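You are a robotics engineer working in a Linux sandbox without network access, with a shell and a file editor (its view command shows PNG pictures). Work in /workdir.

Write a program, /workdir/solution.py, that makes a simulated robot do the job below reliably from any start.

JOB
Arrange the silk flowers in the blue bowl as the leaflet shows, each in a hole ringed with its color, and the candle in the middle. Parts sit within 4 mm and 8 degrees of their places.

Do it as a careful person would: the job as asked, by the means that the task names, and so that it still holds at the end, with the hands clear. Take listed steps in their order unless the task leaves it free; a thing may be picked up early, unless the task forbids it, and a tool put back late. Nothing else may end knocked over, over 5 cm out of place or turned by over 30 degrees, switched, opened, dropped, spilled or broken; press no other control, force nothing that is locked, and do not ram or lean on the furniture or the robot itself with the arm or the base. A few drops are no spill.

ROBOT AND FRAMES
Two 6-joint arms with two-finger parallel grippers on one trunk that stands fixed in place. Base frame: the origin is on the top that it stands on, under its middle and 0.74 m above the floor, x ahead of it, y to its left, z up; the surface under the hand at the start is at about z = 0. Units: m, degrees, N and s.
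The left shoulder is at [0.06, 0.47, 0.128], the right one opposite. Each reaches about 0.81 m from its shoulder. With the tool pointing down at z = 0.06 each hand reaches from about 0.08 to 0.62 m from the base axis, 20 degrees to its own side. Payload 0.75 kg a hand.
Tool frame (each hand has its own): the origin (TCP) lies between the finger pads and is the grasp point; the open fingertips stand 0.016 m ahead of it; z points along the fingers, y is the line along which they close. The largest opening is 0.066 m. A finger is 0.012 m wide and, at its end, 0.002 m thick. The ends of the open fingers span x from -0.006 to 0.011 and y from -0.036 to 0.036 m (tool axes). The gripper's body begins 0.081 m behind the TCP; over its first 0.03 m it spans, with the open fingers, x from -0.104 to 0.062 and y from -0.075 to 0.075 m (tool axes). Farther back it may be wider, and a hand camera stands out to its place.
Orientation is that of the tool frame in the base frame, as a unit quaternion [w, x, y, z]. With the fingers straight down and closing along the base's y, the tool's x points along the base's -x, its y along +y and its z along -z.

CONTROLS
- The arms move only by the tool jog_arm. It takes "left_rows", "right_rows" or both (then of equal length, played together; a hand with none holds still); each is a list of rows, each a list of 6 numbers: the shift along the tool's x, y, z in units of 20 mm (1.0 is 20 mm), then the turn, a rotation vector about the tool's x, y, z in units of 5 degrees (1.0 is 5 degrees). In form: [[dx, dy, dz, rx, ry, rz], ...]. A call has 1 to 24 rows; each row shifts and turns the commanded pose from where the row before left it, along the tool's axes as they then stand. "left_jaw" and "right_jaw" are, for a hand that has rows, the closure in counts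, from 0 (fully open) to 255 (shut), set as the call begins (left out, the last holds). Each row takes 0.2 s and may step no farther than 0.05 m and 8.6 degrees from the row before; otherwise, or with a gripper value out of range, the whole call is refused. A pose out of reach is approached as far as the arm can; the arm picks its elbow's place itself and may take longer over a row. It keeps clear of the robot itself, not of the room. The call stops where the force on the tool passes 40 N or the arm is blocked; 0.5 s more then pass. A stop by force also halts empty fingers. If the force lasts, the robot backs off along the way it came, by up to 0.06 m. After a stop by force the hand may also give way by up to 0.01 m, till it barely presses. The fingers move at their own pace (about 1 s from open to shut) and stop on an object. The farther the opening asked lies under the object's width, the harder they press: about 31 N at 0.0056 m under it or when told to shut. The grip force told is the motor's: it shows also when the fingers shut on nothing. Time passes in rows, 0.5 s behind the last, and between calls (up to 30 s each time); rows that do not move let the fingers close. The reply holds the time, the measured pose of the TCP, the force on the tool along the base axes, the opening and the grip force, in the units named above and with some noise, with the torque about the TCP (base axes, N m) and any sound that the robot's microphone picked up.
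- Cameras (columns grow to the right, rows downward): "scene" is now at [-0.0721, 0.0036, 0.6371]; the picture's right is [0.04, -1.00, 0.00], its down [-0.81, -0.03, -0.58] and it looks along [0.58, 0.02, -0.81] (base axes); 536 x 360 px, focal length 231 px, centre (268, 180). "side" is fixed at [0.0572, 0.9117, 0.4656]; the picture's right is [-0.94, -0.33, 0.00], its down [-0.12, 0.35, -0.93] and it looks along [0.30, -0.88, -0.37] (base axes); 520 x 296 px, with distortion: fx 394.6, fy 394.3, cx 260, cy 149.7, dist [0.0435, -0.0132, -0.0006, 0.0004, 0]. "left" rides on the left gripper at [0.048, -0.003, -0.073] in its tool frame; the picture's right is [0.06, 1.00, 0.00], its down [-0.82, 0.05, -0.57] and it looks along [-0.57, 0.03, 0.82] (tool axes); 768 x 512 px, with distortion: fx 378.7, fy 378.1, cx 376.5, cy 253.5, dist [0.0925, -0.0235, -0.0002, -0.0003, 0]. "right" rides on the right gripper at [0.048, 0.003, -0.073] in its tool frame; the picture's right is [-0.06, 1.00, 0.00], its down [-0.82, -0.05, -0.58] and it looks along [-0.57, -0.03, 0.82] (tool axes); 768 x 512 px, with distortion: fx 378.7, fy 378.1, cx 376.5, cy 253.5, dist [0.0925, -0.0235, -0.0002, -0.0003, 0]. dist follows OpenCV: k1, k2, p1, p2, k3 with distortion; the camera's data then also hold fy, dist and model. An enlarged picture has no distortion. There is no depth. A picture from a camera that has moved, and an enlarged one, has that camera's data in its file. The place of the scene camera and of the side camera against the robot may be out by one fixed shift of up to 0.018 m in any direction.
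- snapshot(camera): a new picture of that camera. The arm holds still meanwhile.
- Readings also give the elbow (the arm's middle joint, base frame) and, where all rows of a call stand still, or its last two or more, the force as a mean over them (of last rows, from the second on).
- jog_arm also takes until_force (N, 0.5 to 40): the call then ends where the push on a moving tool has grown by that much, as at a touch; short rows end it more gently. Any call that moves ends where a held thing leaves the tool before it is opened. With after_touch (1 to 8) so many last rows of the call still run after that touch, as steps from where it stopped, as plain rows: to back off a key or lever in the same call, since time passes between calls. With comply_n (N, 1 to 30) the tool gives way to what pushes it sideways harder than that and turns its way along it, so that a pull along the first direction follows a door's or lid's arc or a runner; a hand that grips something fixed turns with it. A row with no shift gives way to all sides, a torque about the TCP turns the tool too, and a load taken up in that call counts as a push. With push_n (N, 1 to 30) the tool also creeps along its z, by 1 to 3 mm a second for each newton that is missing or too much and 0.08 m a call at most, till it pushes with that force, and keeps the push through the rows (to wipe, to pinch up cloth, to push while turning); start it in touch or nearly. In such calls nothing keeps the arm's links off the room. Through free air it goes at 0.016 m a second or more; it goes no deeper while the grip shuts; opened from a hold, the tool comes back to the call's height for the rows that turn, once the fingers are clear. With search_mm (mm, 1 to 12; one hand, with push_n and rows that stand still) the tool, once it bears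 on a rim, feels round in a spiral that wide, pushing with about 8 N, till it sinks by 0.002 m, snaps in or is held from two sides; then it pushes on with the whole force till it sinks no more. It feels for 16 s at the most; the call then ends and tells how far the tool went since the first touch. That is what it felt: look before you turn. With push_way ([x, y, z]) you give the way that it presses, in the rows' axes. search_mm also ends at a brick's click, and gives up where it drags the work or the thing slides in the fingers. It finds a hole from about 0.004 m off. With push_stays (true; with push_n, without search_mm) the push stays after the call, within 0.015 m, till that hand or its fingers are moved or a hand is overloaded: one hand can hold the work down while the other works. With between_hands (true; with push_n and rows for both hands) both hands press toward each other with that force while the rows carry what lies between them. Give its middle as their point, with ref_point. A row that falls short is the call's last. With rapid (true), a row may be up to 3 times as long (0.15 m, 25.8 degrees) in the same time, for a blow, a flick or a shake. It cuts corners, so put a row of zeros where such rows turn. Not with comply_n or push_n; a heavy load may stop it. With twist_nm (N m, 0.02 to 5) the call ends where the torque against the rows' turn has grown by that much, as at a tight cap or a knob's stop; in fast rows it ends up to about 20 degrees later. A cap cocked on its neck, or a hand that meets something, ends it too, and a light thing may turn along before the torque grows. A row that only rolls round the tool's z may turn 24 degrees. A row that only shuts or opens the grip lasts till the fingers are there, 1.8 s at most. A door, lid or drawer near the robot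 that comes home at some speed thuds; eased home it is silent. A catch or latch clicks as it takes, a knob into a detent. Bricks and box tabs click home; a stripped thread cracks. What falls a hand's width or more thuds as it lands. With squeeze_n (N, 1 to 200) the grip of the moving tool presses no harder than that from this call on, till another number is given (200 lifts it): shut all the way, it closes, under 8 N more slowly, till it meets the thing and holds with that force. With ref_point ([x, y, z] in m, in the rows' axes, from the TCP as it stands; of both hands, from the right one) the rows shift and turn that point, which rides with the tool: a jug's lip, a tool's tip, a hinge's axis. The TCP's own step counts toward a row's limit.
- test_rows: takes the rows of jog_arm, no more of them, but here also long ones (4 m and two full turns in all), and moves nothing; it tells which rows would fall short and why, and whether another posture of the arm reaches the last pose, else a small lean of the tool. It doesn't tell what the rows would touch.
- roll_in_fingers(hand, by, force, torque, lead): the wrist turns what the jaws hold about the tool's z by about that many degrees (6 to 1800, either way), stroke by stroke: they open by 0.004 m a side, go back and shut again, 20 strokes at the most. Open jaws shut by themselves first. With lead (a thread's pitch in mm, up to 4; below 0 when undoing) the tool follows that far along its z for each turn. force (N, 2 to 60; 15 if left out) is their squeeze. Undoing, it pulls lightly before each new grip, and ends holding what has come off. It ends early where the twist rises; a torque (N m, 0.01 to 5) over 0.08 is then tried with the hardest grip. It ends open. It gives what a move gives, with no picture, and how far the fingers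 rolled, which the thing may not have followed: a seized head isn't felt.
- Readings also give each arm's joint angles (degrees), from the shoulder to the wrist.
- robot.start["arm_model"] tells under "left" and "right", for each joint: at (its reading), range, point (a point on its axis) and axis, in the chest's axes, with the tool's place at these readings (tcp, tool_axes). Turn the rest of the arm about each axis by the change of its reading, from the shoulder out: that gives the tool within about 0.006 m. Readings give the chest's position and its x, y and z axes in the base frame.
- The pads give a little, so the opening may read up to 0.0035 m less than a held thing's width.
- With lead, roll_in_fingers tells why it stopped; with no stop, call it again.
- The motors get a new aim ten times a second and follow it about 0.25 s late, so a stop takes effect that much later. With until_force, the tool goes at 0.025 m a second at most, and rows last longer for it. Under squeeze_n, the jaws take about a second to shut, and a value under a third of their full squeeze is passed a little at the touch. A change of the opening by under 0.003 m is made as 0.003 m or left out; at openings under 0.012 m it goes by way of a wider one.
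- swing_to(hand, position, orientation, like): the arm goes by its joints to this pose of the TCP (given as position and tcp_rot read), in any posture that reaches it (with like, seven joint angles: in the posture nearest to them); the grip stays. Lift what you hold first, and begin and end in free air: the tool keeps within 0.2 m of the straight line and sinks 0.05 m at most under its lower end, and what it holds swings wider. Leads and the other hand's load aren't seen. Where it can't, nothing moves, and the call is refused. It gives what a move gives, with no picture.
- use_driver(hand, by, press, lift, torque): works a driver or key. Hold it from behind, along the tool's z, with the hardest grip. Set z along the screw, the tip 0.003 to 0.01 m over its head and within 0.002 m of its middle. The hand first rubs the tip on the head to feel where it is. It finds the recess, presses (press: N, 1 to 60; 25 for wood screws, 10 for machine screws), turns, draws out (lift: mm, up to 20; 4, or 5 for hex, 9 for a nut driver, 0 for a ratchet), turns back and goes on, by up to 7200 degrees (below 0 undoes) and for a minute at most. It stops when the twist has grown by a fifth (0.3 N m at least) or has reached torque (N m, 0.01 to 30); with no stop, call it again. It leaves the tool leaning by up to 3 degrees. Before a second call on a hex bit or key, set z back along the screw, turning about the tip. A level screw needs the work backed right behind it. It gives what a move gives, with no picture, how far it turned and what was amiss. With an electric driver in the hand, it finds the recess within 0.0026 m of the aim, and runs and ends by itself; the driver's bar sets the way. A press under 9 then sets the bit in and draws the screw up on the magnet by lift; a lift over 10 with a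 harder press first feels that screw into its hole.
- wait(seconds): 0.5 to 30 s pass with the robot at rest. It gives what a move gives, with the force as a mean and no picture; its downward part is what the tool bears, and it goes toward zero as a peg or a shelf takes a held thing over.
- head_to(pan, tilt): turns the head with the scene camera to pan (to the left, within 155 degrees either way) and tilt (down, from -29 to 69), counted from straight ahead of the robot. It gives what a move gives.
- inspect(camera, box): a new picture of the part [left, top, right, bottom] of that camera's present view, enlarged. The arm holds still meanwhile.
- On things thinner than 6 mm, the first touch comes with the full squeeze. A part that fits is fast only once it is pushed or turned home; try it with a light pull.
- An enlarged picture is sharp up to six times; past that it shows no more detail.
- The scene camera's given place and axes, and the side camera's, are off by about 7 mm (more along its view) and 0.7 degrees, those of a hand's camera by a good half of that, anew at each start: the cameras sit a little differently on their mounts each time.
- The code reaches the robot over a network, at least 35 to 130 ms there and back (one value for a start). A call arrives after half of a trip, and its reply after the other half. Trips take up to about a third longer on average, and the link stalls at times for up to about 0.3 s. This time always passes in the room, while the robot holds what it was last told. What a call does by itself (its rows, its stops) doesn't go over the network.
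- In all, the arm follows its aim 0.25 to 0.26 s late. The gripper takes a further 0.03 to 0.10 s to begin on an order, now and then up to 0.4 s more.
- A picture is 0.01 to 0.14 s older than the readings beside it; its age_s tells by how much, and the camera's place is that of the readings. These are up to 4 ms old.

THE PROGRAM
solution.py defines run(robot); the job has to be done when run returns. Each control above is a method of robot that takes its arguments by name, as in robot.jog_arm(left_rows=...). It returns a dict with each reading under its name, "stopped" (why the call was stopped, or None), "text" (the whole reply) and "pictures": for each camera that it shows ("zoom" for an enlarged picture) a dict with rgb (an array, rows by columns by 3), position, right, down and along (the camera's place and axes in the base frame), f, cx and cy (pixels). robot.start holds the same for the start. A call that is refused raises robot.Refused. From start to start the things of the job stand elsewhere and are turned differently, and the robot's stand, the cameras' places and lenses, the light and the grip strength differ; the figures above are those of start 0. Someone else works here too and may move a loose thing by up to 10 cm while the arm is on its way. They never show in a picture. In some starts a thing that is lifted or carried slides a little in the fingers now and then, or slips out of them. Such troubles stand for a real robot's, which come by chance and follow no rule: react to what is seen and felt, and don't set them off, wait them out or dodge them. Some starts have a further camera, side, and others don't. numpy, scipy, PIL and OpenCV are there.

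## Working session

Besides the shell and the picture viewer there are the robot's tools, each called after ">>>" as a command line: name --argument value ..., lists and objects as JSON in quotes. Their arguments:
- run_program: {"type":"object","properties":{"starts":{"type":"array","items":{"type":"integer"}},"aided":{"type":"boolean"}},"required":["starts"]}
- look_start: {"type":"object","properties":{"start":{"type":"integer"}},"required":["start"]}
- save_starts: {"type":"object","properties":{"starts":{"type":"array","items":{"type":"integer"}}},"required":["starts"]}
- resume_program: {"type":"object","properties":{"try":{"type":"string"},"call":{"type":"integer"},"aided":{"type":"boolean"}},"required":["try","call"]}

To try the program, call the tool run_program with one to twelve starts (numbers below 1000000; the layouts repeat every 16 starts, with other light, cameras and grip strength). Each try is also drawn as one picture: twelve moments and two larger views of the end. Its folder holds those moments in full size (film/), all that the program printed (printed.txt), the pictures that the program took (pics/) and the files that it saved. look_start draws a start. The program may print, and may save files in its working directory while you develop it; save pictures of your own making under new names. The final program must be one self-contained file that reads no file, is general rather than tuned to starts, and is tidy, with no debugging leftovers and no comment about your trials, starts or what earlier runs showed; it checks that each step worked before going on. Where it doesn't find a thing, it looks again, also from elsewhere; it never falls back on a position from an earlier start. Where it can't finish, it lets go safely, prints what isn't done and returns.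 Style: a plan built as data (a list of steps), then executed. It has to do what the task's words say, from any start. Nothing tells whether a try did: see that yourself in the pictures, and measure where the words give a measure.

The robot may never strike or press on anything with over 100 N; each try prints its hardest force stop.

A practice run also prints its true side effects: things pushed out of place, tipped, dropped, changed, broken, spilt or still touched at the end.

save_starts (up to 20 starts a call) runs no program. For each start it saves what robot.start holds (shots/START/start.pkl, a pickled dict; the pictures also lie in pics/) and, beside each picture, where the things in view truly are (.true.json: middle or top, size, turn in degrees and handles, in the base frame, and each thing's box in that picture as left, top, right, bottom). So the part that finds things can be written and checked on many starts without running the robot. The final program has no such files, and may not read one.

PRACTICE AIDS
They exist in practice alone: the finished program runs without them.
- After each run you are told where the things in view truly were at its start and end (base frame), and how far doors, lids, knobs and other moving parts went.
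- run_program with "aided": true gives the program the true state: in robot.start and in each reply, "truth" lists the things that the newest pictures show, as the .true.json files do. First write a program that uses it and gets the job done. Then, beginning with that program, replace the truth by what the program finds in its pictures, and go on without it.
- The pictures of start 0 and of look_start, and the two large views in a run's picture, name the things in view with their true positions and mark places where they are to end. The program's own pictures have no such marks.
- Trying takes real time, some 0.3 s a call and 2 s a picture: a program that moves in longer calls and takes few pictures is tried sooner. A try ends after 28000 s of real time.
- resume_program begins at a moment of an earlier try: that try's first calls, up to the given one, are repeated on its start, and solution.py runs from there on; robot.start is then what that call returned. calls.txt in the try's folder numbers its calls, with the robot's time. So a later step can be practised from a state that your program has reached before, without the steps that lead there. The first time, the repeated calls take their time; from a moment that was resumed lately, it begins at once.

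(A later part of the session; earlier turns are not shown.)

```bash
cd /workdir; cat > /tmp/mont.py <<'E'
import cv2, numpy as np, sys
for part in range(2):
    ims=[cv2.imread(f'shots/{s}/pics/000_scene.png') for s in range(part*8,part*8+8)]
    print([i.shape for i in ims])
    ims=[cv2.resize(i,(804,540),interpolation=cv2.INTER_CUBIC) for i in ims]
    for k,i in enumerate(ims): cv2.putText(i,str(part*8+k),(10,30),0,1,(0,0,255),2)
    cv2.imwrite(f'/tmp/m{part}.png',np.vstack([np.hstack(ims[k:k+2]) for k in range(0,8,2)]))
E
python3 /tmp/mont.py; python3 - <<'E'
import json,pickle
for s in range(16):
    th={}
    for c in ['scene','left','right','side']:
        try: t=json.load(open(f'/workdir/shots/{s}/pics/000_{c}.true.json'))
        except: continue
        for x in t['things']: th[(x['name'],tuple(x['centre']))]=x
    st=pickle.load(open(f'/workdir/shots/{s}/start.pkl','rb'))
    print('---',s,list(st['pictures']),st['left_position'],st['right_position'],st['head pan, tilt'],st['chest position'], st['pictures']['scene']['position'], st['pictures']['scene']['f'])
    for k in sorted(th):
        x=th[k]; print('  ',x['name'],x['centre'],x['size'],x['yaw'],x['tilt'])
E
```

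```text
[(360, 536, 3), (360, 536, 3), (360, 536, 3), (360, 536, 3), (360, 536, 3), (360, 536, 3), (360, 536, 3), (360, 536, 3)]
[(360, 536, 3), (360, 536, 3), (360, 536, 3), (360, 536, 3), (360, 536, 3), (360, 536, 3), (360, 536, 3), (360, 536, 3)]
--- 0 ['scene', 'right', 'left', 'side'] [0.3231, 0.1423, 0.24] [0.3256, -0.1351, 0.2399] [2.3, 54.4] [0.0, 0.0, 0.128] [-0.0721  0.0036  0.6371] 230.6
   centerpiece leaflet [0.673, 0.18, 0.133] [0.42, 0.193, 0.265] -87.0 0
   flower frog [0.254, 0.382, 0.027] [0.111, 0.111, 0.054] -116.0 0
   footed bowl [0.421, 0.144, 0.036] [0.166, 0.166, 0.071] -83.0 0
   red silk rose [0.125, 0.104, 0.013] [0.049, 0.05, 0.12] -104.0 79
   red silk rose [0.256, -0.058, 0.013] [0.049, 0.05, 0.12] -177.0 79
   red silk rose [0.504, -0.25, 0.013] [0.049, 0.05, 0.12] 39.0 79
   stem holder [0.31, -0.13, 0.018] [0.272, 0.064, 0.035] -90.0 0
   stem holder [0.42, -0.13, 0.018] [0.204, 0.064, 0.035] -90.0 0
   stem holder [0.442, 0.45, 0.018] [0.204, 0.064, 0.035] -83.0 0
   taper candle [0.434, 0.517, 0.102] [0.02, 0.02, 0.19] -83.0 0
   white silk chrysanthemum [0.331, -0.287, 0.016] [0.049, 0.05, 0.119] -130.0 78
   white silk chrysanthemum [0.424, 0.289, 0.016] [0.049, 0.05, 0.119] -112.0 78
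   white silk chrysanthemum [0.519, 0.317, 0.016] [0.049, 0.05, 0.119] -89.0 78
   yellow silk tulip [0.234, -0.248, 0.011] [0.036, 0.034, 0.179] -156.0 85
   yellow silk tulip [0.418, -0.296, 0.011] [0.036, 0.034, 0.179] 93.0 85
   yellow silk tulip [0.521, -0.104, 0.011] [0.036, 0.034, 0.179] -178.0 85
--- 1 ['scene', 'right', 'left', 'side'] [0.3315, 0.2552, 0.2796] [0.3478, -0.0519, 0.24] [1.2, 66.3] [-0.0001, 0.0002, 0.128] [-0.0905  0.0015  0.6207] 227.2
   centerpiece leaflet [0.664, 0.026, 0.133] [0.42, 0.193, 0.265] -91.0 0
   flower frog [0.449, 0.133, 0.027] [0.111, 0.111, 0.054] -56.0 0
   footed bowl [0.237, 0.162, 0.036] [0.166, 0.166, 0.071] -18.0 0
   red silk rose [0.114, -0.081, 0.013] [0.049, 0.05, 0.12] -22.0 79
   red silk rose [0.472, -0.041, 0.013] [0.049, 0.05, 0.12] 45.0 79
   red silk rose [0.51, -0.19, 0.013] [0.049, 0.05, 0.12] -164.0 79
   stem holder [0.232, -0.117, 0.018] [0.272, 0.064, 0.035] -100.0 0
   stem holder [0.407, -0.214, 0.018] [0.204, 0.064, 0.035] -84.0 0
   stem holder [0.418, 0.374, 0.018] [0.204, 0.064, 0.035] -89.0 0
   taper candle [0.418, 0.442, 0.102] [0.02, 0.02, 0.19] -89.0 0
   white silk chrysanthemum [0.262, -0.283, 0.016] [0.049, 0.05, 0.119] 180.0 78
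   white silk chrysanthemum [0.326, 0.429, 0.016] [0.049, 0.05, 0.119] 54.0 78
   white silk chrysanthemum [0.476, 0.279, 0.016] [0.049, 0.05, 0.119] -108.0 78
   yellow silk tulip [0.14, -0.177, 0.011] [0.036, 0.034, 0.179] -2.0 85
   yellow silk tulip [0.158, 0.023, 0.011] [0.036, 0.034, 0.179] -52.0 85
   yellow silk tulip [0.294, -0.358, 0.01] [0.036, 0.034, 0.179] -134.0 85
--- 2 ['scene', 'right', 'left', 'side'] [0.2763, 0.0851, 0.305] [0.2732, -0.0928, 0.2837] [-0.5, 53.3] [-0.0, -0.0002, 0.1281] [-0.0706 -0.0007  0.6387] 226.7
   centerpiece leaflet [0.67, 0.074, 0.133] [0.42, 0.193, 0.265] -93.0 0
   flower frog [0.269, 0.21, 0.027] [0.111, 0.111, 0.054] -96.0 0
   footed bowl [0.348, 0.023, 0.036] [0.166, 0.166, 0.071] -9.0 0
   red silk rose [0.188, -0.124, 0.017] [0.049, 0.05, 0.12] -156.0 85
   red silk rose [0.303, -0.433, 0.013] [0.049, 0.05, 0.12] 136.0 79
   red silk rose [0.528, -0.397, 0.013] [0.049, 0.05, 0.12] 101.0 79
   stem holder [0.29, -0.255, 0.018] [0.272, 0.064, 0.035] -85.0 0
   stem holder [0.42, -0.23, 0.018] [0.204, 0.064, 0.035] -90.0 0
   stem holder [0.428, 0.33, 0.018] [0.204, 0.064, 0.035] -94.0 0
   taper candle [0.432, 0.398, 0.102] [0.02, 0.02, 0.19] -94.0 0
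   white silk chrysanthemum [0.217, -0.339, 0.016] [0.049, 0.05, 0.119] -138.0 78
   white silk chrysanthemum [0.305, 0.371, 0.016] [0.049, 0.05, 0.119] -55.0 78
   white silk chrysanthemum [0.516, 0.356, 0.016] [0.049, 0.05, 0.119] -97.0 78
   yellow silk tulip [0.197, -0.076, 0.011] [0.036, 0.034, 0.179] 126.0 85
   yellow silk tulip [0.574, -0.299, 0.011] [0.036, 0.034, 0.179] 24.0 85
   yellow silk tulip [0.601, -0.258, 0.01] [0.036, 0.034, 0.179] -153.0 85
--- 3 ['scene', 'right', 'left', 'side'] [0.2694, 0.1054, 0.2842] [0.2786, -0.0731, 0.2832] [12.4, 65.2] [-0.0001, -0.0, 0.128] [-0.0902  0.0153  0.6221] 203.3
   centerpiece leaflet [0.624, 0.142, 0.133] [0.42, 0.193, 0.265] -88.0 0
   flower frog [0.238, 0.28, 0.027] [0.111, 0.111, 0.054] -79.0 0
   footed bowl [0.244, 0.087, 0.036] [0.166, 0.166, 0.071] 112.0 0
   red silk rose [0.13, -0.06, 0.013] [0.049, 0.05, 0.12] -88.0 79
   red silk rose [0.157, -0.159, 0.013] [0.049, 0.05, 0.12] 7.0 79
   red silk rose [0.188, -0.327, 0.013] [0.049, 0.05, 0.12] 89.0 79
   stem holder [0.26, -0.18, 0.018] [0.272, 0.064, 0.035] -90.0 0
   stem holder [0.37, -0.18, 0.018] [0.204, 0.064, 0.035] -90.0 0
   stem holder [0.373, 0.432, 0.018] [0.204, 0.064, 0.035] -88.0 0
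   taper candle [0.371, 0.5, 0.102] [0.02, 0.02, 0.19] -88.0 0
   white silk chrysanthemum [0.198, 0.373, 0.016] [0.049, 0.05, 0.119] 76.0 78
   white silk chrysanthemum [0.294, -0.368, 0.016] [0.049, 0.05, 0.119] -8.0 78
   white silk chrysanthemum [0.438, 0.275, 0.016] [0.049, 0.05, 0.119] 40.0 78
   yellow silk tulip [0.352, -0.348, 0.011] [0.036, 0.034, 0.179] 21.0 85
   yellow silk tulip [0.457, 0.194, 0.011] [0.036, 0.034, 0.179] 146.0 85
   yellow silk tulip [0.462, -0.241, 0.011] [0.036, 0.034, 0.179] -173.0 85
--- 4 ['scene', 'right', 'left', 'side'] [0.3165, 0.1567, 0.2418] [0.3364, -0.1039, 0.2409] [1.8, 57.0] [0.0001, -0.0001, 0.1281] [-0.0757  0.0027  0.6332] 237.6
   centerpiece leaflet [0.676, 0.043, 0.133] [0.42, 0.193, 0.265] -92.0 0
   flower frog [0.285, 0.331, 0.027] [0.111, 0.111, 0.054] 140.0 0
   footed bowl [0.295, 0.124, 0.036] [0.166, 0.166, 0.071] -171.0 0
   red silk rose [0.378, -0.094, 0.013] [0.049, 0.05, 0.12] -58.0 79
   red silk rose [0.404, -0.467, 0.013] [0.049, 0.05, 0.12] 69.0 79
   red silk rose [0.554, -0.262, 0.013] [0.049, 0.05, 0.12] 121.0 79
   stem holder [0.261, -0.217, 0.018] [0.272, 0.064, 0.035] -85.0 0
   stem holder [0.385, -0.274, 0.018] [0.204, 0.064, 0.035] -82.0 0
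   stem holder [0.419, 0.373, 0.018] [0.204, 0.064, 0.035] -86.0 0
   taper candle [0.414, 0.441, 0.102] [0.02, 0.02, 0.19] -86.0 0
   white silk chrysanthemum [0.175, -0.316, 0.016] [0.049, 0.05, 0.119] -53.0 78
   white silk chrysanthemum [0.344, 0.484, 0.016] [0.049, 0.05, 0.119] -110.0 78
   white silk chrysanthemum [0.491, 0.325, 0.016] [0.049, 0.05, 0.119] -49.0 78
   yellow silk tulip [0.176, -0.232, 0.011] [0.036, 0.034, 0.179] 23.0 85
   yellow silk tulip [0.466, -0.402, 0.011] [0.036, 0.034, 0.179] 113.0 85
   yellow silk tulip [0.481, 0.022, 0.011] [0.036, 0.034, 0.179] -161.0 85
--- 5 ['scene', 'right', 'left', 'side'] [0.3136, 0.1636, 0.2418] [0.3342, -0.1112, 0.2409] [-2.5, 59.9] [-0.0, 0.0001, 0.128] [-0.0802 -0.0035  0.629 ] 204.7
   centerpiece leaflet [0.64, 0.133, 0.133] [0.42, 0.193, 0.265] -84.0 0
   flower frog [0.149, 0.276, 0.027] [0.111, 0.111, 0.054] -115.0 0
   footed bowl [0.378, 0.119, 0.036] [0.166, 0.166, 0.071] 95.0 0
   red silk rose [0.188, -0.017, 0.013] [0.049, 0.05, 0.12] 74.0 79
   red silk rose [0.222, -0.534, 0.014] [0.049, 0.05, 0.12] -163.0 80
   red silk rose [0.323, -0.403, 0.016] [0.049, 0.05, 0.12] -70.0 80
   stem holder [0.228, -0.222, 0.018] [0.272, 0.064, 0.035] -96.0 0
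   stem holder [0.363, -0.258, 0.018] [0.204, 0.064, 0.035] -84.0 0
   stem holder [0.429, 0.4, 0.018] [0.204, 0.064, 0.035] -70.0 0
   taper candle [0.406, 0.464, 0.102] [0.02, 0.02, 0.19] -70.0 0
   white silk chrysanthemum [0.373, 0.536, 0.016] [0.049, 0.05, 0.119] -4.0 78
   white silk chrysanthemum [0.515, -0.152, 0.016] [0.049, 0.05, 0.119] -108.0 78
   white silk chrysanthemum [0.542, 0.342, 0.052] [0.049, 0.05, 0.119] -46.0 139
   yellow silk tulip [0.306, -0.043, 0.011] [0.036, 0.034, 0.179] -141.0 85
   yellow silk tulip [0.362, -0.461, 0.011] [0.036, 0.034, 0.179] -91.0 85
   yellow silk tulip [0.416, -0.383, 0.011] [0.036, 0.034, 0.179] 83.0 85
--- 6 ['scene', 'right', 'left', 'side'] [0.3381, 0.1004, 0.2404] [0.326, -0.1335, 0.2413] [0.7, 60.4] [0.0002, -0.0001, 0.1281] [-0.0809  0.001   0.6283] 277.0
   centerpiece leaflet [0.669, 0.05, 0.133] [0.42, 0.193, 0.265] -90.0 0
   flower frog [0.24, 0.27, 0.027] [0.111, 0.111, 0.054] -39.0 0
   footed bowl [0.238, 0.05, 0.036] [0.166, 0.166, 0.071] 74.0 0
   red silk rose [0.135, -0.165, 0.013] [0.049, 0.05, 0.12] -156.0 79
   red silk rose [0.511, -0.106, 0.013] [0.049, 0.05, 0.12] -162.0 79
   red silk rose [0.538, -0.029, 0.013] [0.049, 0.05, 0.12] -156.0 79
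   stem holder [0.302, -0.22, 0.018] [0.272, 0.064, 0.035] -92.0 0
   stem holder [0.411, -0.223, 0.018] [0.204, 0.064, 0.035] -92.0 0
   stem holder [0.48, 0.371, 0.018] [0.204, 0.064, 0.035] -77.0 0
   taper candle [0.464, 0.437, 0.102] [0.02, 0.02, 0.19] -77.0 0
   white silk chrysanthemum [0.273, 0.407, 0.016] [0.049, 0.05, 0.119] -150.0 78
   white silk chrysanthemum [0.278, -0.394, 0.016] [0.049, 0.05, 0.119] -170.0 78
   white silk chrysanthemum [0.54, 0.347, 0.016] [0.049, 0.05, 0.119] 90.0 78
   yellow silk tulip [0.374, -0.39, 0.011] [0.036, 0.034, 0.179] -49.0 85
   yellow silk tulip [0.497, 0.118, 0.011] [0.036, 0.034, 0.179] 132.0 85
   yellow silk tulip [0.501, -0.263, 0.011] [0.036, 0.034, 0.179] 142.0 85
--- 7 ['scene', 'right', 'left', 'side'] [0.3392, 0.2446, 0.242] [0.3438, -0.072, 0.2396] [0.4, 56.4] [-0.0, -0.0001, 0.128] [-7.490e-02  6.000e-04  6.341e-01] 202.5
   centerpiece leaflet [0.626, 0.1, 0.133] [0.42, 0.193, 0.265] -91.0 0
   flower frog [0.096, 0.261, 0.027] [0.111, 0.111, 0.054] 138.0 0
   footed bowl [0.282, 0.113, 0.036] [0.166, 0.166, 0.071] 3.0 0
   red silk rose [0.195, -0.039, 0.013] [0.049, 0.05, 0.12] 120.0 79
   red silk rose [0.42, 0.063, 0.013] [0.049, 0.05, 0.12] 1.0 79
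   red silk rose [0.558, -0.239, 0.013] [0.049, 0.05, 0.12] -156.0 79
   stem holder [0.352, -0.205, 0.018] [0.272, 0.064, 0.035] -95.0 0
   stem holder [0.372, 0.39, 0.018] [0.204, 0.064, 0.035] -99.0 0
   stem holder [0.462, -0.216, 0.018] [0.204, 0.064, 0.035] -95.0 0
   taper candle [0.383, 0.457, 0.102] [0.02, 0.02, 0.19] -99.0 0
   white silk chrysanthemum [0.35, 0.552, 0.016] [0.049, 0.05, 0.119] -9.0 78
   white silk chrysanthemum [0.371, 0.254, 0.016] [0.049, 0.05, 0.119] 2.0 78
   white silk chrysanthemum [0.393, -0.388, 0.016] [0.049, 0.05, 0.119] -161.0 78
   yellow silk tulip [0.238, -0.318, 0.011] [0.036, 0.034, 0.179] 42.0 85
   yellow silk tulip [0.287, -0.487, 0.01] [0.036, 0.034, 0.179] -173.0 85
   yellow silk tulip [0.477, -0.35, 0.011] [0.036, 0.034, 0.179] -23.0 85
--- 8 ['scene', 'right', 'left', 'side'] [0.3209, 0.1495, 0.2423] [0.3397, -0.0907, 0.2404] [1.5, 58.1] [0.0001, 0.0, 0.1279] [-0.0774  0.0021  0.6316] 256.2
   centerpiece leaflet [0.666, 0.213, 0.133] [0.42, 0.193, 0.265] -91.0 0
   flower frog [0.257, 0.34, 0.027] [0.111, 0.111, 0.054] -97.0 0
   footed bowl [0.227, 0.144, 0.036] [0.166, 0.166, 0.071] -101.0 0
   red silk rose [0.167, -0.01, 0.013] [0.049, 0.05, 0.12] -102.0 79
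   red silk rose [0.28, -0.372, 0.014] [0.049, 0.05, 0.12] 123.0 80
   red silk rose [0.509, -0.102, 0.013] [0.049, 0.05, 0.12] -32.0 79
   stem holder [0.311, -0.147, 0.018] [0.272, 0.064, 0.035] -90.0 0
   stem holder [0.42, -0.13, 0.018] [0.204, 0.064, 0.035] -90.0 0
   stem holder [0.488, 0.381, 0.018] [0.204, 0.064, 0.035] -108.0 0
   taper candle [0.509, 0.446, 0.102] [0.02, 0.02, 0.19] -108.0 0
   white silk chrysanthemum [0.385, 0.17, 0.016] [0.049, 0.05, 0.119] 80.0 78
   white silk chrysanthemum [0.449, 0.466, 0.016] [0.049, 0.05, 0.119] -137.0 78
   white silk chrysanthemum [0.457, -0.363, 0.016] [0.049, 0.05, 0.119] 107.0 78
   yellow silk tulip [0.38, 0.111, 0.011] [0.036, 0.034, 0.179] -44.0 85
   yellow silk tulip [0.462, 0.135, 0.011] [0.036, 0.034, 0.179] 168.0 85
   yellow silk tulip [0.525, -0.245, 0.011] [0.036, 0.034, 0.179] 162.0 85
--- 9 ['scene', 'right', 'left', 'side'] [0.3213, 0.1489, 0.2845] [0.2822, -0.061, 0.2839] [-1.4, 57.6] [0.0001, -0.0, 0.128] [-0.0768 -0.0021  0.6322] 254.7
   centerpiece leaflet [0.683, 0.022, 0.133] [0.42, 0.193, 0.265] -91.0 0
   flower frog [0.197, 0.195, 0.027] [0.111, 0.111, 0.054] -125.0 0
   footed bowl [0.375, 0.053, 0.036] [0.166, 0.166, 0.071] -91.0 0
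   red silk rose [0.193, -0.009, 0.013] [0.049, 0.05, 0.12] -77.0 79
   red silk rose [0.212, -0.366, 0.013] [0.049, 0.05, 0.12] 119.0 79
   red silk rose [0.619, -0.313, 0.013] [0.049, 0.05, 0.12] 158.0 79
   stem holder [0.31, -0.23, 0.018] [0.272, 0.064, 0.035] -90.0 0
   stem holder [0.42, -0.23, 0.018] [0.204, 0.064, 0.035] -90.0 0
   stem holder [0.437, 0.377, 0.018] [0.204, 0.064, 0.035] -90.0 0
   taper candle [0.436, 0.445, 0.102] [0.02, 0.02, 0.19] -90.0 0
   white silk chrysanthemum [0.144, -0.254, 0.016] [0.049, 0.05, 0.119] -90.0 78
   white silk chrysanthemum [0.333, 0.346, 0.016] [0.049, 0.05, 0.119] 79.0 78
   white silk chrysanthemum [0.505, 0.037, 0.016] [0.049, 0.05, 0.119] 95.0 78
   yellow silk tulip [0.267, 0.041, 0.011] [0.036, 0.034, 0.179] 10.0 85
   yellow silk tulip [0.502, -0.296, 0.011] [0.036, 0.034, 0.179] 11.0 85
   yellow silk tulip [0.526, 0.14, 0.011] [0.036, 0.034, 0.179] 12.0 85
--- 10 ['scene', 'right', 'left', 'side'] [0.3358, 0.1085, 0.241] [0.3274, -0.1294, 0.2414] [-1.9, 59.1] [-0.0, 0.0, 0.1282] [-0.0789 -0.0027  0.6302] 240.3
   centerpiece leaflet [0.677, 0.121, 0.133] [0.42, 0.193, 0.265] -91.0 0
   flower frog [0.19, 0.105, 0.027] [0.111, 0.111, 0.054] 63.0 0
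   footed bowl [0.423, 0.072, 0.036] [0.166, 0.166, 0.071] 13.0 0
   red silk rose [0.137, -0.027, 0.013] [0.049, 0.05, 0.12] 62.0 79
   red silk rose [0.277, -0.232, 0.032] [0.049, 0.05, 0.12] 71.0 60
   red silk rose [0.522, -0.256, 0.013] [0.049, 0.05, 0.12] -114.0 79
   stem holder [0.324, -0.258, 0.018] [0.272, 0.064, 0.035] -94.0 0
   stem holder [0.434, -0.265, 0.018] [0.204, 0.064, 0.035] -94.0 0
   stem holder [0.442, 0.349, 0.018] [0.204, 0.064, 0.035] -91.0 0
   taper candle [0.443, 0.417, 0.102] [0.02, 0.02, 0.19] -91.0 0
   white silk chrysanthemum [0.241, 0.329, 0.016] [0.049, 0.05, 0.119] -12.0 78
   white silk chrysanthemum [0.348, 0.279, 0.016] [0.049, 0.05, 0.119] -101.0 78
   white silk chrysanthemum [0.355, -0.45, 0.016] [0.049, 0.05, 0.119] 36.0 78
   yellow silk tulip [0.188, -0.096, 0.011] [0.036, 0.034, 0.179] 45.0 85
   yellow silk tulip [0.466, -0.085, 0.011] [0.036, 0.034, 0.179] -101.0 85
   yellow silk tulip [0.474, -0.383, 0.011] [0.036, 0.034, 0.179] 156.0 85
--- 11 ['scene', 'right', 'left', 'side'] [0.3296, 0.1261, 0.2408] [0.3317, -0.1195, 0.272] [10.5, 62.3] [0.0001, 0.0001, 0.1282] [-0.0852  0.0138  0.6258] 226.6
   centerpiece leaflet [0.62, 0.085, 0.133] [0.42, 0.193, 0.265] -89.0 0
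   flower frog [0.158, 0.235, 0.027] [0.111, 0.111, 0.054] 157.0 0
   footed bowl [0.402, 0.07, 0.036] [0.166, 0.166, 0.071] 89.0 0
   red silk rose [0.248, 0.033, 0.013] [0.049, 0.05, 0.12] 155.0 79
   red silk rose [0.267, -0.359, 0.013] [0.049, 0.05, 0.12] -97.0 79
   red silk rose [0.461, -0.255, 0.013] [0.049, 0.05, 0.12] -140.0 79
   stem holder [0.267, -0.202, 0.018] [0.272, 0.064, 0.035] -89.0 0
   stem holder [0.338, 0.456, 0.018] [0.204, 0.064, 0.035] -80.0 0
   stem holder [0.377, -0.2, 0.018] [0.204, 0.064, 0.035] -89.0 0
   taper candle [0.326, 0.523, 0.102] [0.02, 0.02, 0.19] -80.0 0
   white silk chrysanthemum [0.166, -0.145, 0.016] [0.049, 0.05, 0.119] 71.0 78
   white silk chrysanthemum [0.25, 0.592, 0.016] [0.049, 0.05, 0.119] -11.0 78
   white silk chrysanthemum [0.47, 0.37, 0.016] [0.049, 0.05, 0.119] -98.0 78
   yellow silk tulip [0.206, -0.345, 0.011] [0.036, 0.034, 0.179] -179.0 85
   yellow silk tulip [0.348, -0.357, 0.011] [0.036, 0.034, 0.179] 81.0 85
   yellow silk tulip [0.465, -0.146, 0.011] [0.036, 0.034, 0.179] 48.0 85
--- 12 ['scene', 'right', 'left', 'side'] [0.3964, 0.4716, 0.2861] [0.3839, -0.4296, 0.2928] [-10.9, 57.5] [-0.0001, -0.0001, 0.1281] [-0.0781 -0.0158  0.6324] 222.1
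   flower frog [0.168, 0.201, 0.027] [0.111, 0.111, 0.054] 118.0 0
   footed bowl [0.244, -0.073, 0.036] [0.166, 0.166, 0.071] -161.0 0
   red silk rose [0.072, -0.296, 0.013] [0.049, 0.05, 0.12] 1.0 79
   red silk rose [0.292, -0.559, 0.013] [0.049, 0.05, 0.12] 82.0 79
   red silk rose [0.461, -0.265, 0.013] [0.049, 0.05, 0.12] -132.0 79
   stem holder [0.26, -0.33, 0.018] [0.272, 0.064, 0.035] -90.0 0
   stem holder [0.37, -0.33, 0.018] [0.204, 0.064, 0.035] -90.0 0
   stem holder [0.38, 0.25, 0.018] [0.204, 0.064, 0.035] -90.0 0
   taper candle [0.38, 0.318, 0.102] [0.02, 0.02, 0.19] -90.0 0
   white silk chrysanthemum [0.365, 0.09, 0.016] [0.049, 0.05, 0.119] -108.0 78
   white silk chrysanthemum [0.461, 0.224, 0.016] [0.049, 0.05, 0.119] 94.0 78
   white silk chrysanthemum [0.467, -0.165, 0.016] [0.049, 0.05, 0.119] -143.0 78
   yellow silk tulip [0.389, -0.095, 0.011] [0.036, 0.034, 0.179] -73.0 85
   yellow silk tulip [0.432, -0.447, 0.011] [0.036, 0.034, 0.179] -37.0 85
   yellow silk tulip [0.669, -0.519, 0.011] [0.036, 0.034, 0.179] -153.0 85
--- 13 ['scene', 'right', 'left', 'side'] [0.3056, 0.1786, 0.2861] [0.2855, -0.0345, 0.2398] [6.0, 60.2] [-0.0002, -0.0001, 0.1279] [-0.081   0.0082  0.6286] 217.7
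   centerpiece leaflet [0.585, 0.086, 0.133] [0.42, 0.193, 0.265] -93.0 0
   flower frog [0.241, 0.252, 0.027] [0.111, 0.111, 0.054] 94.0 0
   footed bowl [0.362, 0.079, 0.036] [0.166, 0.166, 0.071] 2.0 0
   red silk rose [0.124, -0.188, 0.013] [0.049, 0.05, 0.12] -14.0 79
   red silk rose [0.219, 0.06, 0.013] [0.049, 0.05, 0.12] 154.0 79
   red silk rose [0.289, -0.182, 0.067] [0.049, 0.05, 0.12] 63.0 0
   stem holder [0.291, -0.217, 0.018] [0.272, 0.064, 0.035] -87.0 0
   stem holder [0.38, 0.346, 0.018] [0.204, 0.064, 0.035] -76.0 0
   stem holder [0.4, -0.211, 0.018] [0.204, 0.064, 0.035] -87.0 0
   taper candle [0.364, 0.412, 0.102] [0.02, 0.02, 0.19] -76.0 0
   white silk chrysanthemum [0.251, 0.41, 0.016] [0.049, 0.05, 0.119] 88.0 78
   white silk chrysanthemum [0.372, 0.558, 0.016] [0.049, 0.05, 0.119] 5.0 78
   white silk chrysanthemum [0.501, -0.203, 0.016] [0.049, 0.05, 0.119] -131.0 78
   yellow silk tulip [0.351, -0.4, 0.011] [0.036, 0.034, 0.179] 131.0 85
   yellow silk tulip [0.388, -0.043, 0.011] [0.036, 0.034, 0.179] -40.0 85
   yellow silk tulip [0.415, -0.423, 0.016] [0.036, 0.034, 0.179] -117.0 91
--- 14 ['scene', 'right', 'left', 'side'] [0.3392, 0.0968, 0.2407] [0.3098, -0.1692, 0.2417] [7.7, 61.4] [0.0, 0.0001, 0.1281] [-0.0831  0.0104  0.6269] 254.9
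   centerpiece leaflet [0.63, 0.161, 0.133] [0.42, 0.193, 0.265] -92.0 0
   flower frog [0.08, 0.205, 0.027] [0.111, 0.111, 0.054] 6.0 0
   footed bowl [0.367, 0.103, 0.036] [0.166, 0.166, 0.071] -80.0 0
   red silk rose [0.19, 0.069, 0.013] [0.049, 0.05, 0.12] -55.0 79
   red silk rose [0.383, -0.335, 0.029] [0.049, 0.05, 0.12] 158.0 99
   red silk rose [0.514, -0.169, 0.013] [0.049, 0.05, 0.12] -50.0 79
   stem holder [0.26, -0.18, 0.018] [0.272, 0.064, 0.035] -90.0 0
   stem holder [0.299, 0.384, 0.018] [0.204, 0.064, 0.035] -67.0 0
   stem holder [0.37, -0.18, 0.018] [0.204, 0.064, 0.035] -90.0 0
   taper candle [0.272, 0.447, 0.102] [0.02, 0.02, 0.19] -67.0 0
   white silk chrysanthemum [0.183, -0.19, 0.016] [0.049, 0.05, 0.119] -167.0 78
   white silk chrysanthemum [0.291, 0.522, 0.016] [0.049, 0.05, 0.119] -14.0 78
   white silk chrysanthemum [0.404, 0.292, 0.016] [0.049, 0.05, 0.119] 80.0 78
   yellow silk tulip [0.185, -0.073, 0.011] [0.036, 0.034, 0.179] 178.0 85
   yellow silk tulip [0.257, -0.364, 0.011] [0.036, 0.034, 0.179] 108.0 85
   yellow silk tulip [0.388, -0.046, 0.011] [0.036, 0.034, 0.179] 88.0 85
--- 15 ['scene', 'right', 'left', 'side'] [0.3164, 0.394, 0.3387] [0.3948, -0.4696, 0.2022] [12.8, 67.8] [-0.0001, 0.0, 0.1279] [-0.0946  0.0149  0.619 ] 217.0
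   centerpiece leaflet [0.583, 0.13, 0.133] [0.42, 0.193, 0.265] -91.0 0
   flower frog [0.058, 0.249, 0.027] [0.111, 0.111, 0.054] -23.0 0
   footed bowl [0.238, 0.202, 0.036] [0.166, 0.166, 0.071] 5.0 0
   red silk rose [0.334, 0.109, 0.014] [0.049, 0.05, 0.12] -71.0 80
   red silk rose [0.385, 0.009, 0.013] [0.049, 0.05, 0.12] 14.0 79
   red silk rose [0.409, 0.194, 0.013] [0.049, 0.05, 0.12] 51.0 79
   stem holder [0.199, -0.132, 0.018] [0.272, 0.064, 0.035] -97.0 0
   stem holder [0.32, -0.13, 0.018] [0.204, 0.064, 0.035] -90.0 0
   stem holder [0.327, 0.436, 0.018] [0.204, 0.064, 0.035] -89.0 0
   taper candle [0.326, 0.504, 0.102] [0.02, 0.02, 0.19] -89.0 0
   white silk chrysanthemum [0.107, -0.103, 0.016] [0.049, 0.05, 0.119] 90.0 78
   white silk chrysanthemum [0.228, 0.503, 0.016] [0.049, 0.05, 0.119] 117.0 78
   white silk chrysanthemum [0.392, 0.5, 0.016] [0.049, 0.05, 0.119] 90.0 78
   yellow silk tulip [0.37, -0.214, 0.011] [0.036, 0.034, 0.179] 2.0 85
   yellow silk tulip [0.439, -0.27, 0.011] [0.036, 0.034, 0.179] 83.0 85
   yellow silk tulip [0.44, -0.109, 0.011] [0.036, 0.034, 0.179] 21.0 85
```

View /tmp/m0.png

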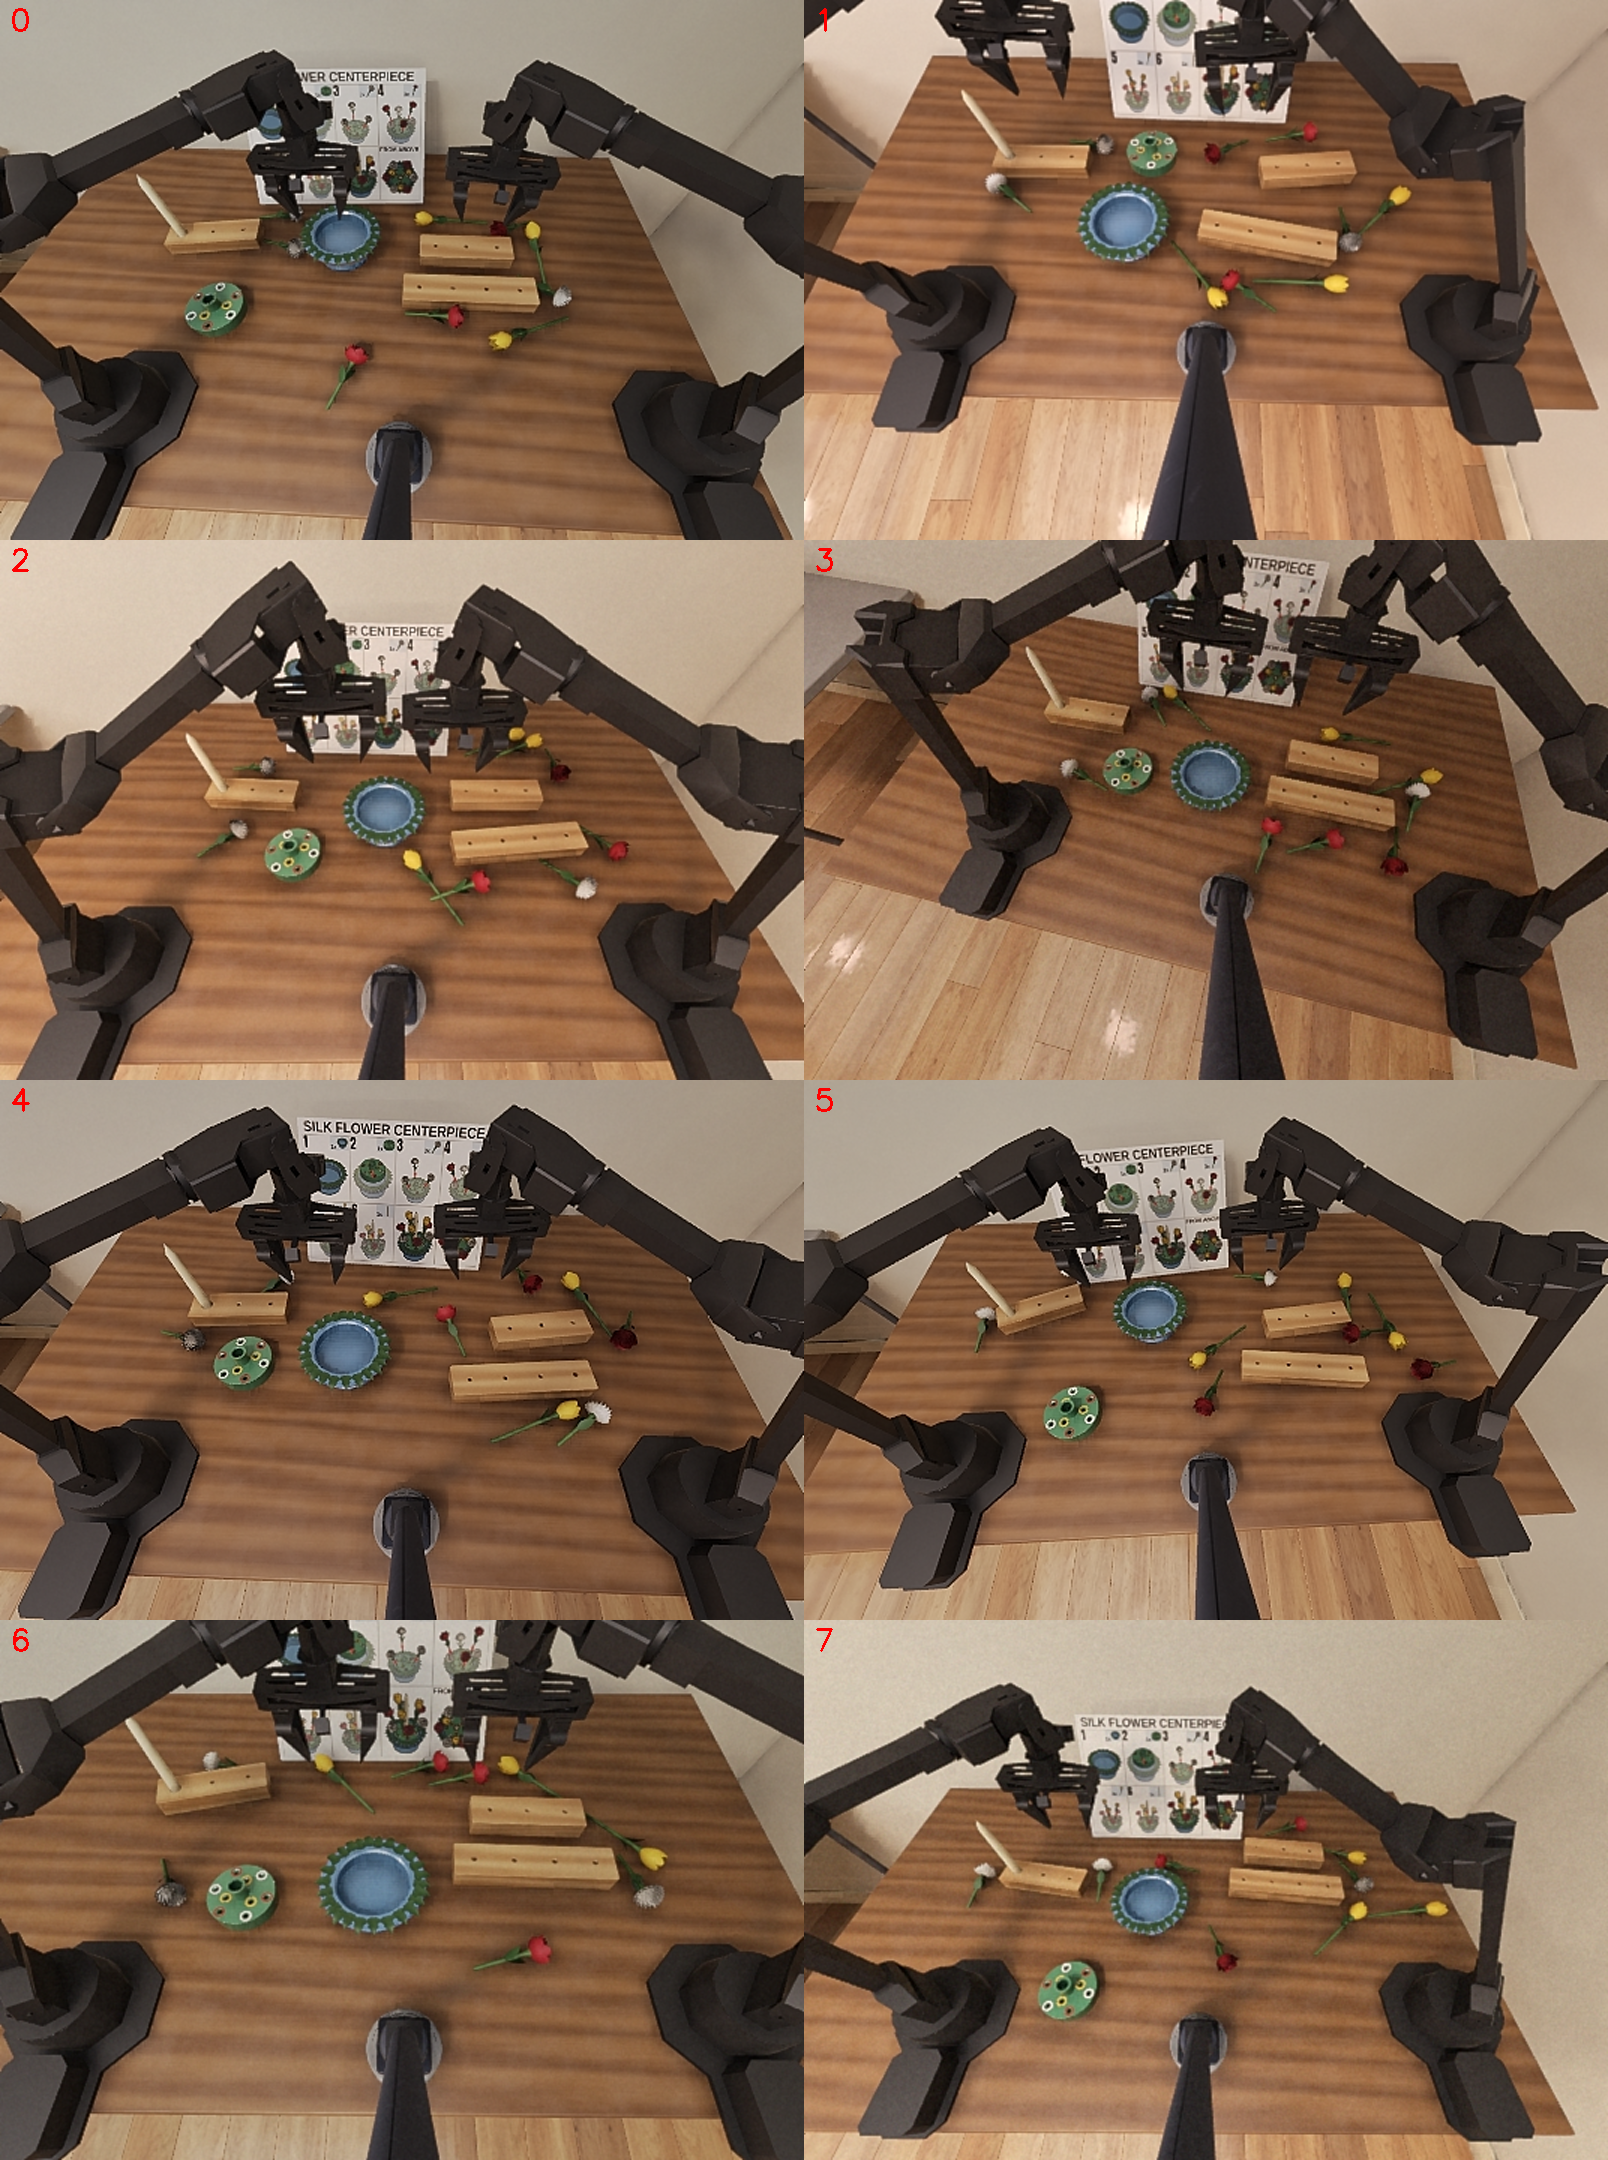

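View /tmp/m1.png

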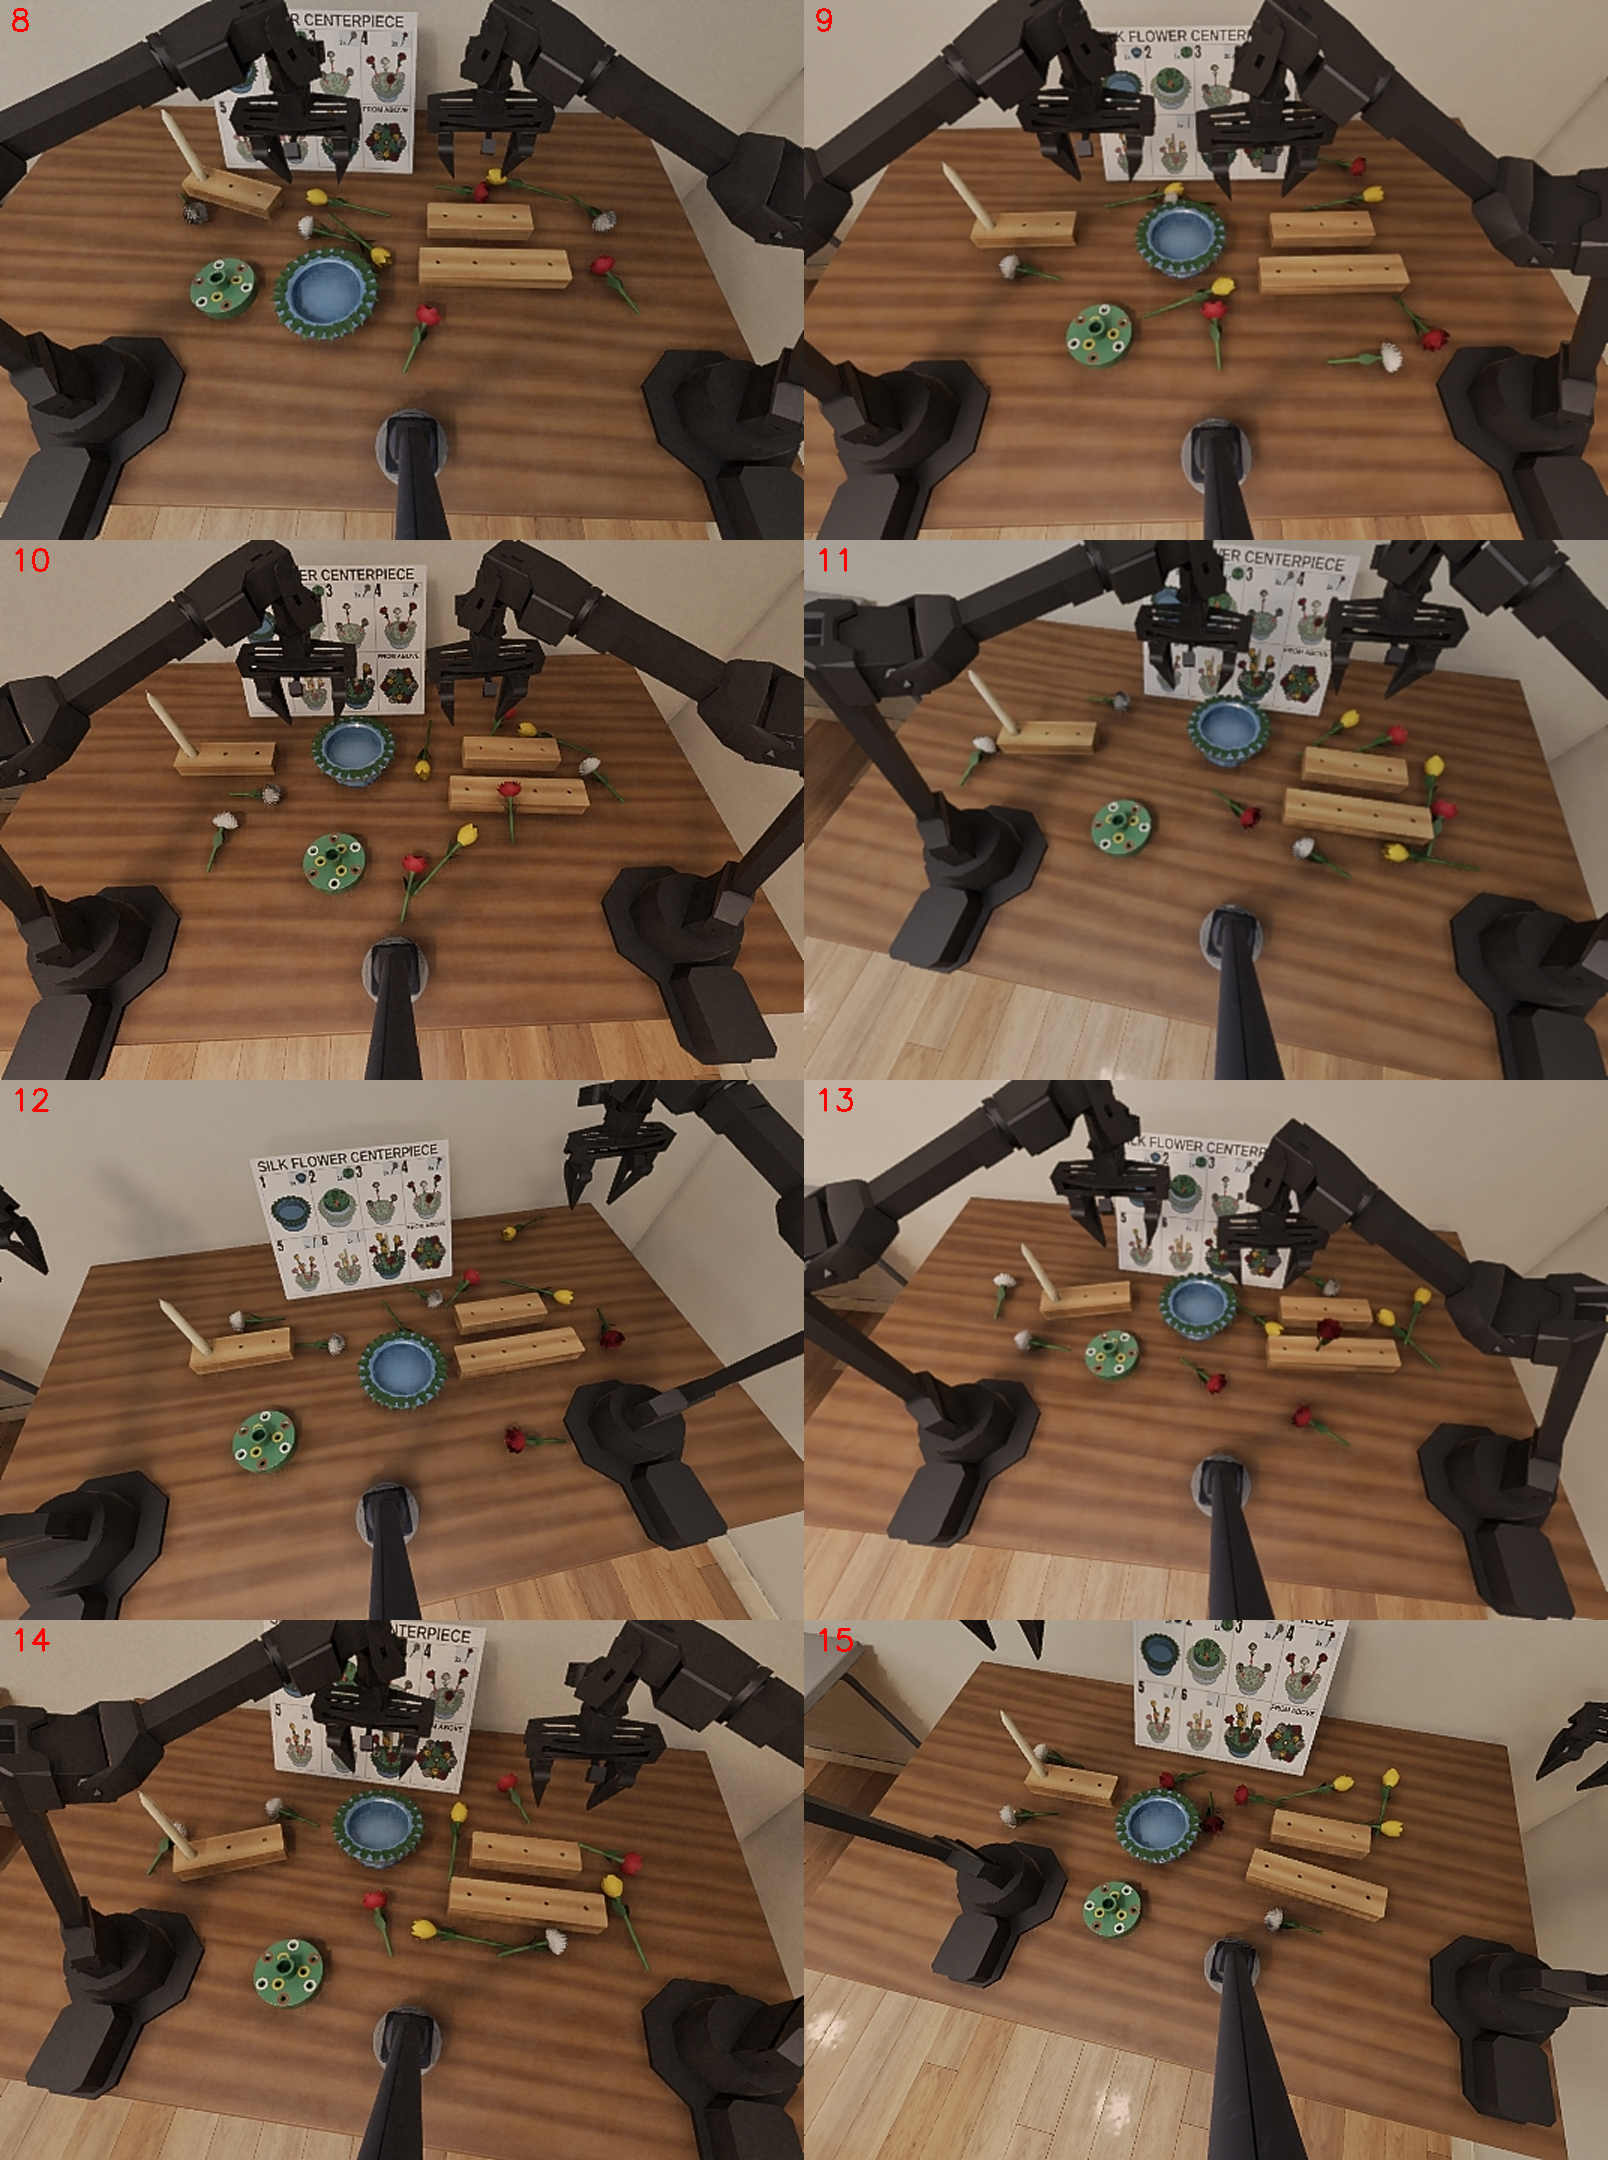

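```bash
cd /workdir; cat > solution.py <<'E'
import numpy as np, cv2
def run(robot):
    print([m for m in dir(robot) if not m.startswith('_')])
    for t in robot.start.get('truth',[]): print(t)
    for box in ([160,35,305,150],[165,50,235,100],[230,42,300,92],[178,95,245,148],[238,88,305,140],[150,213,205,268],[232,160,305,225]):
        r=robot.inspect(camera='scene',box=box)
        print(r['text'])
        p=r['pictures']['zoom']; print({k:(v if k!='rgb' else v.shape) for k,v in p.items()})
E
```

```text
(no output)
```

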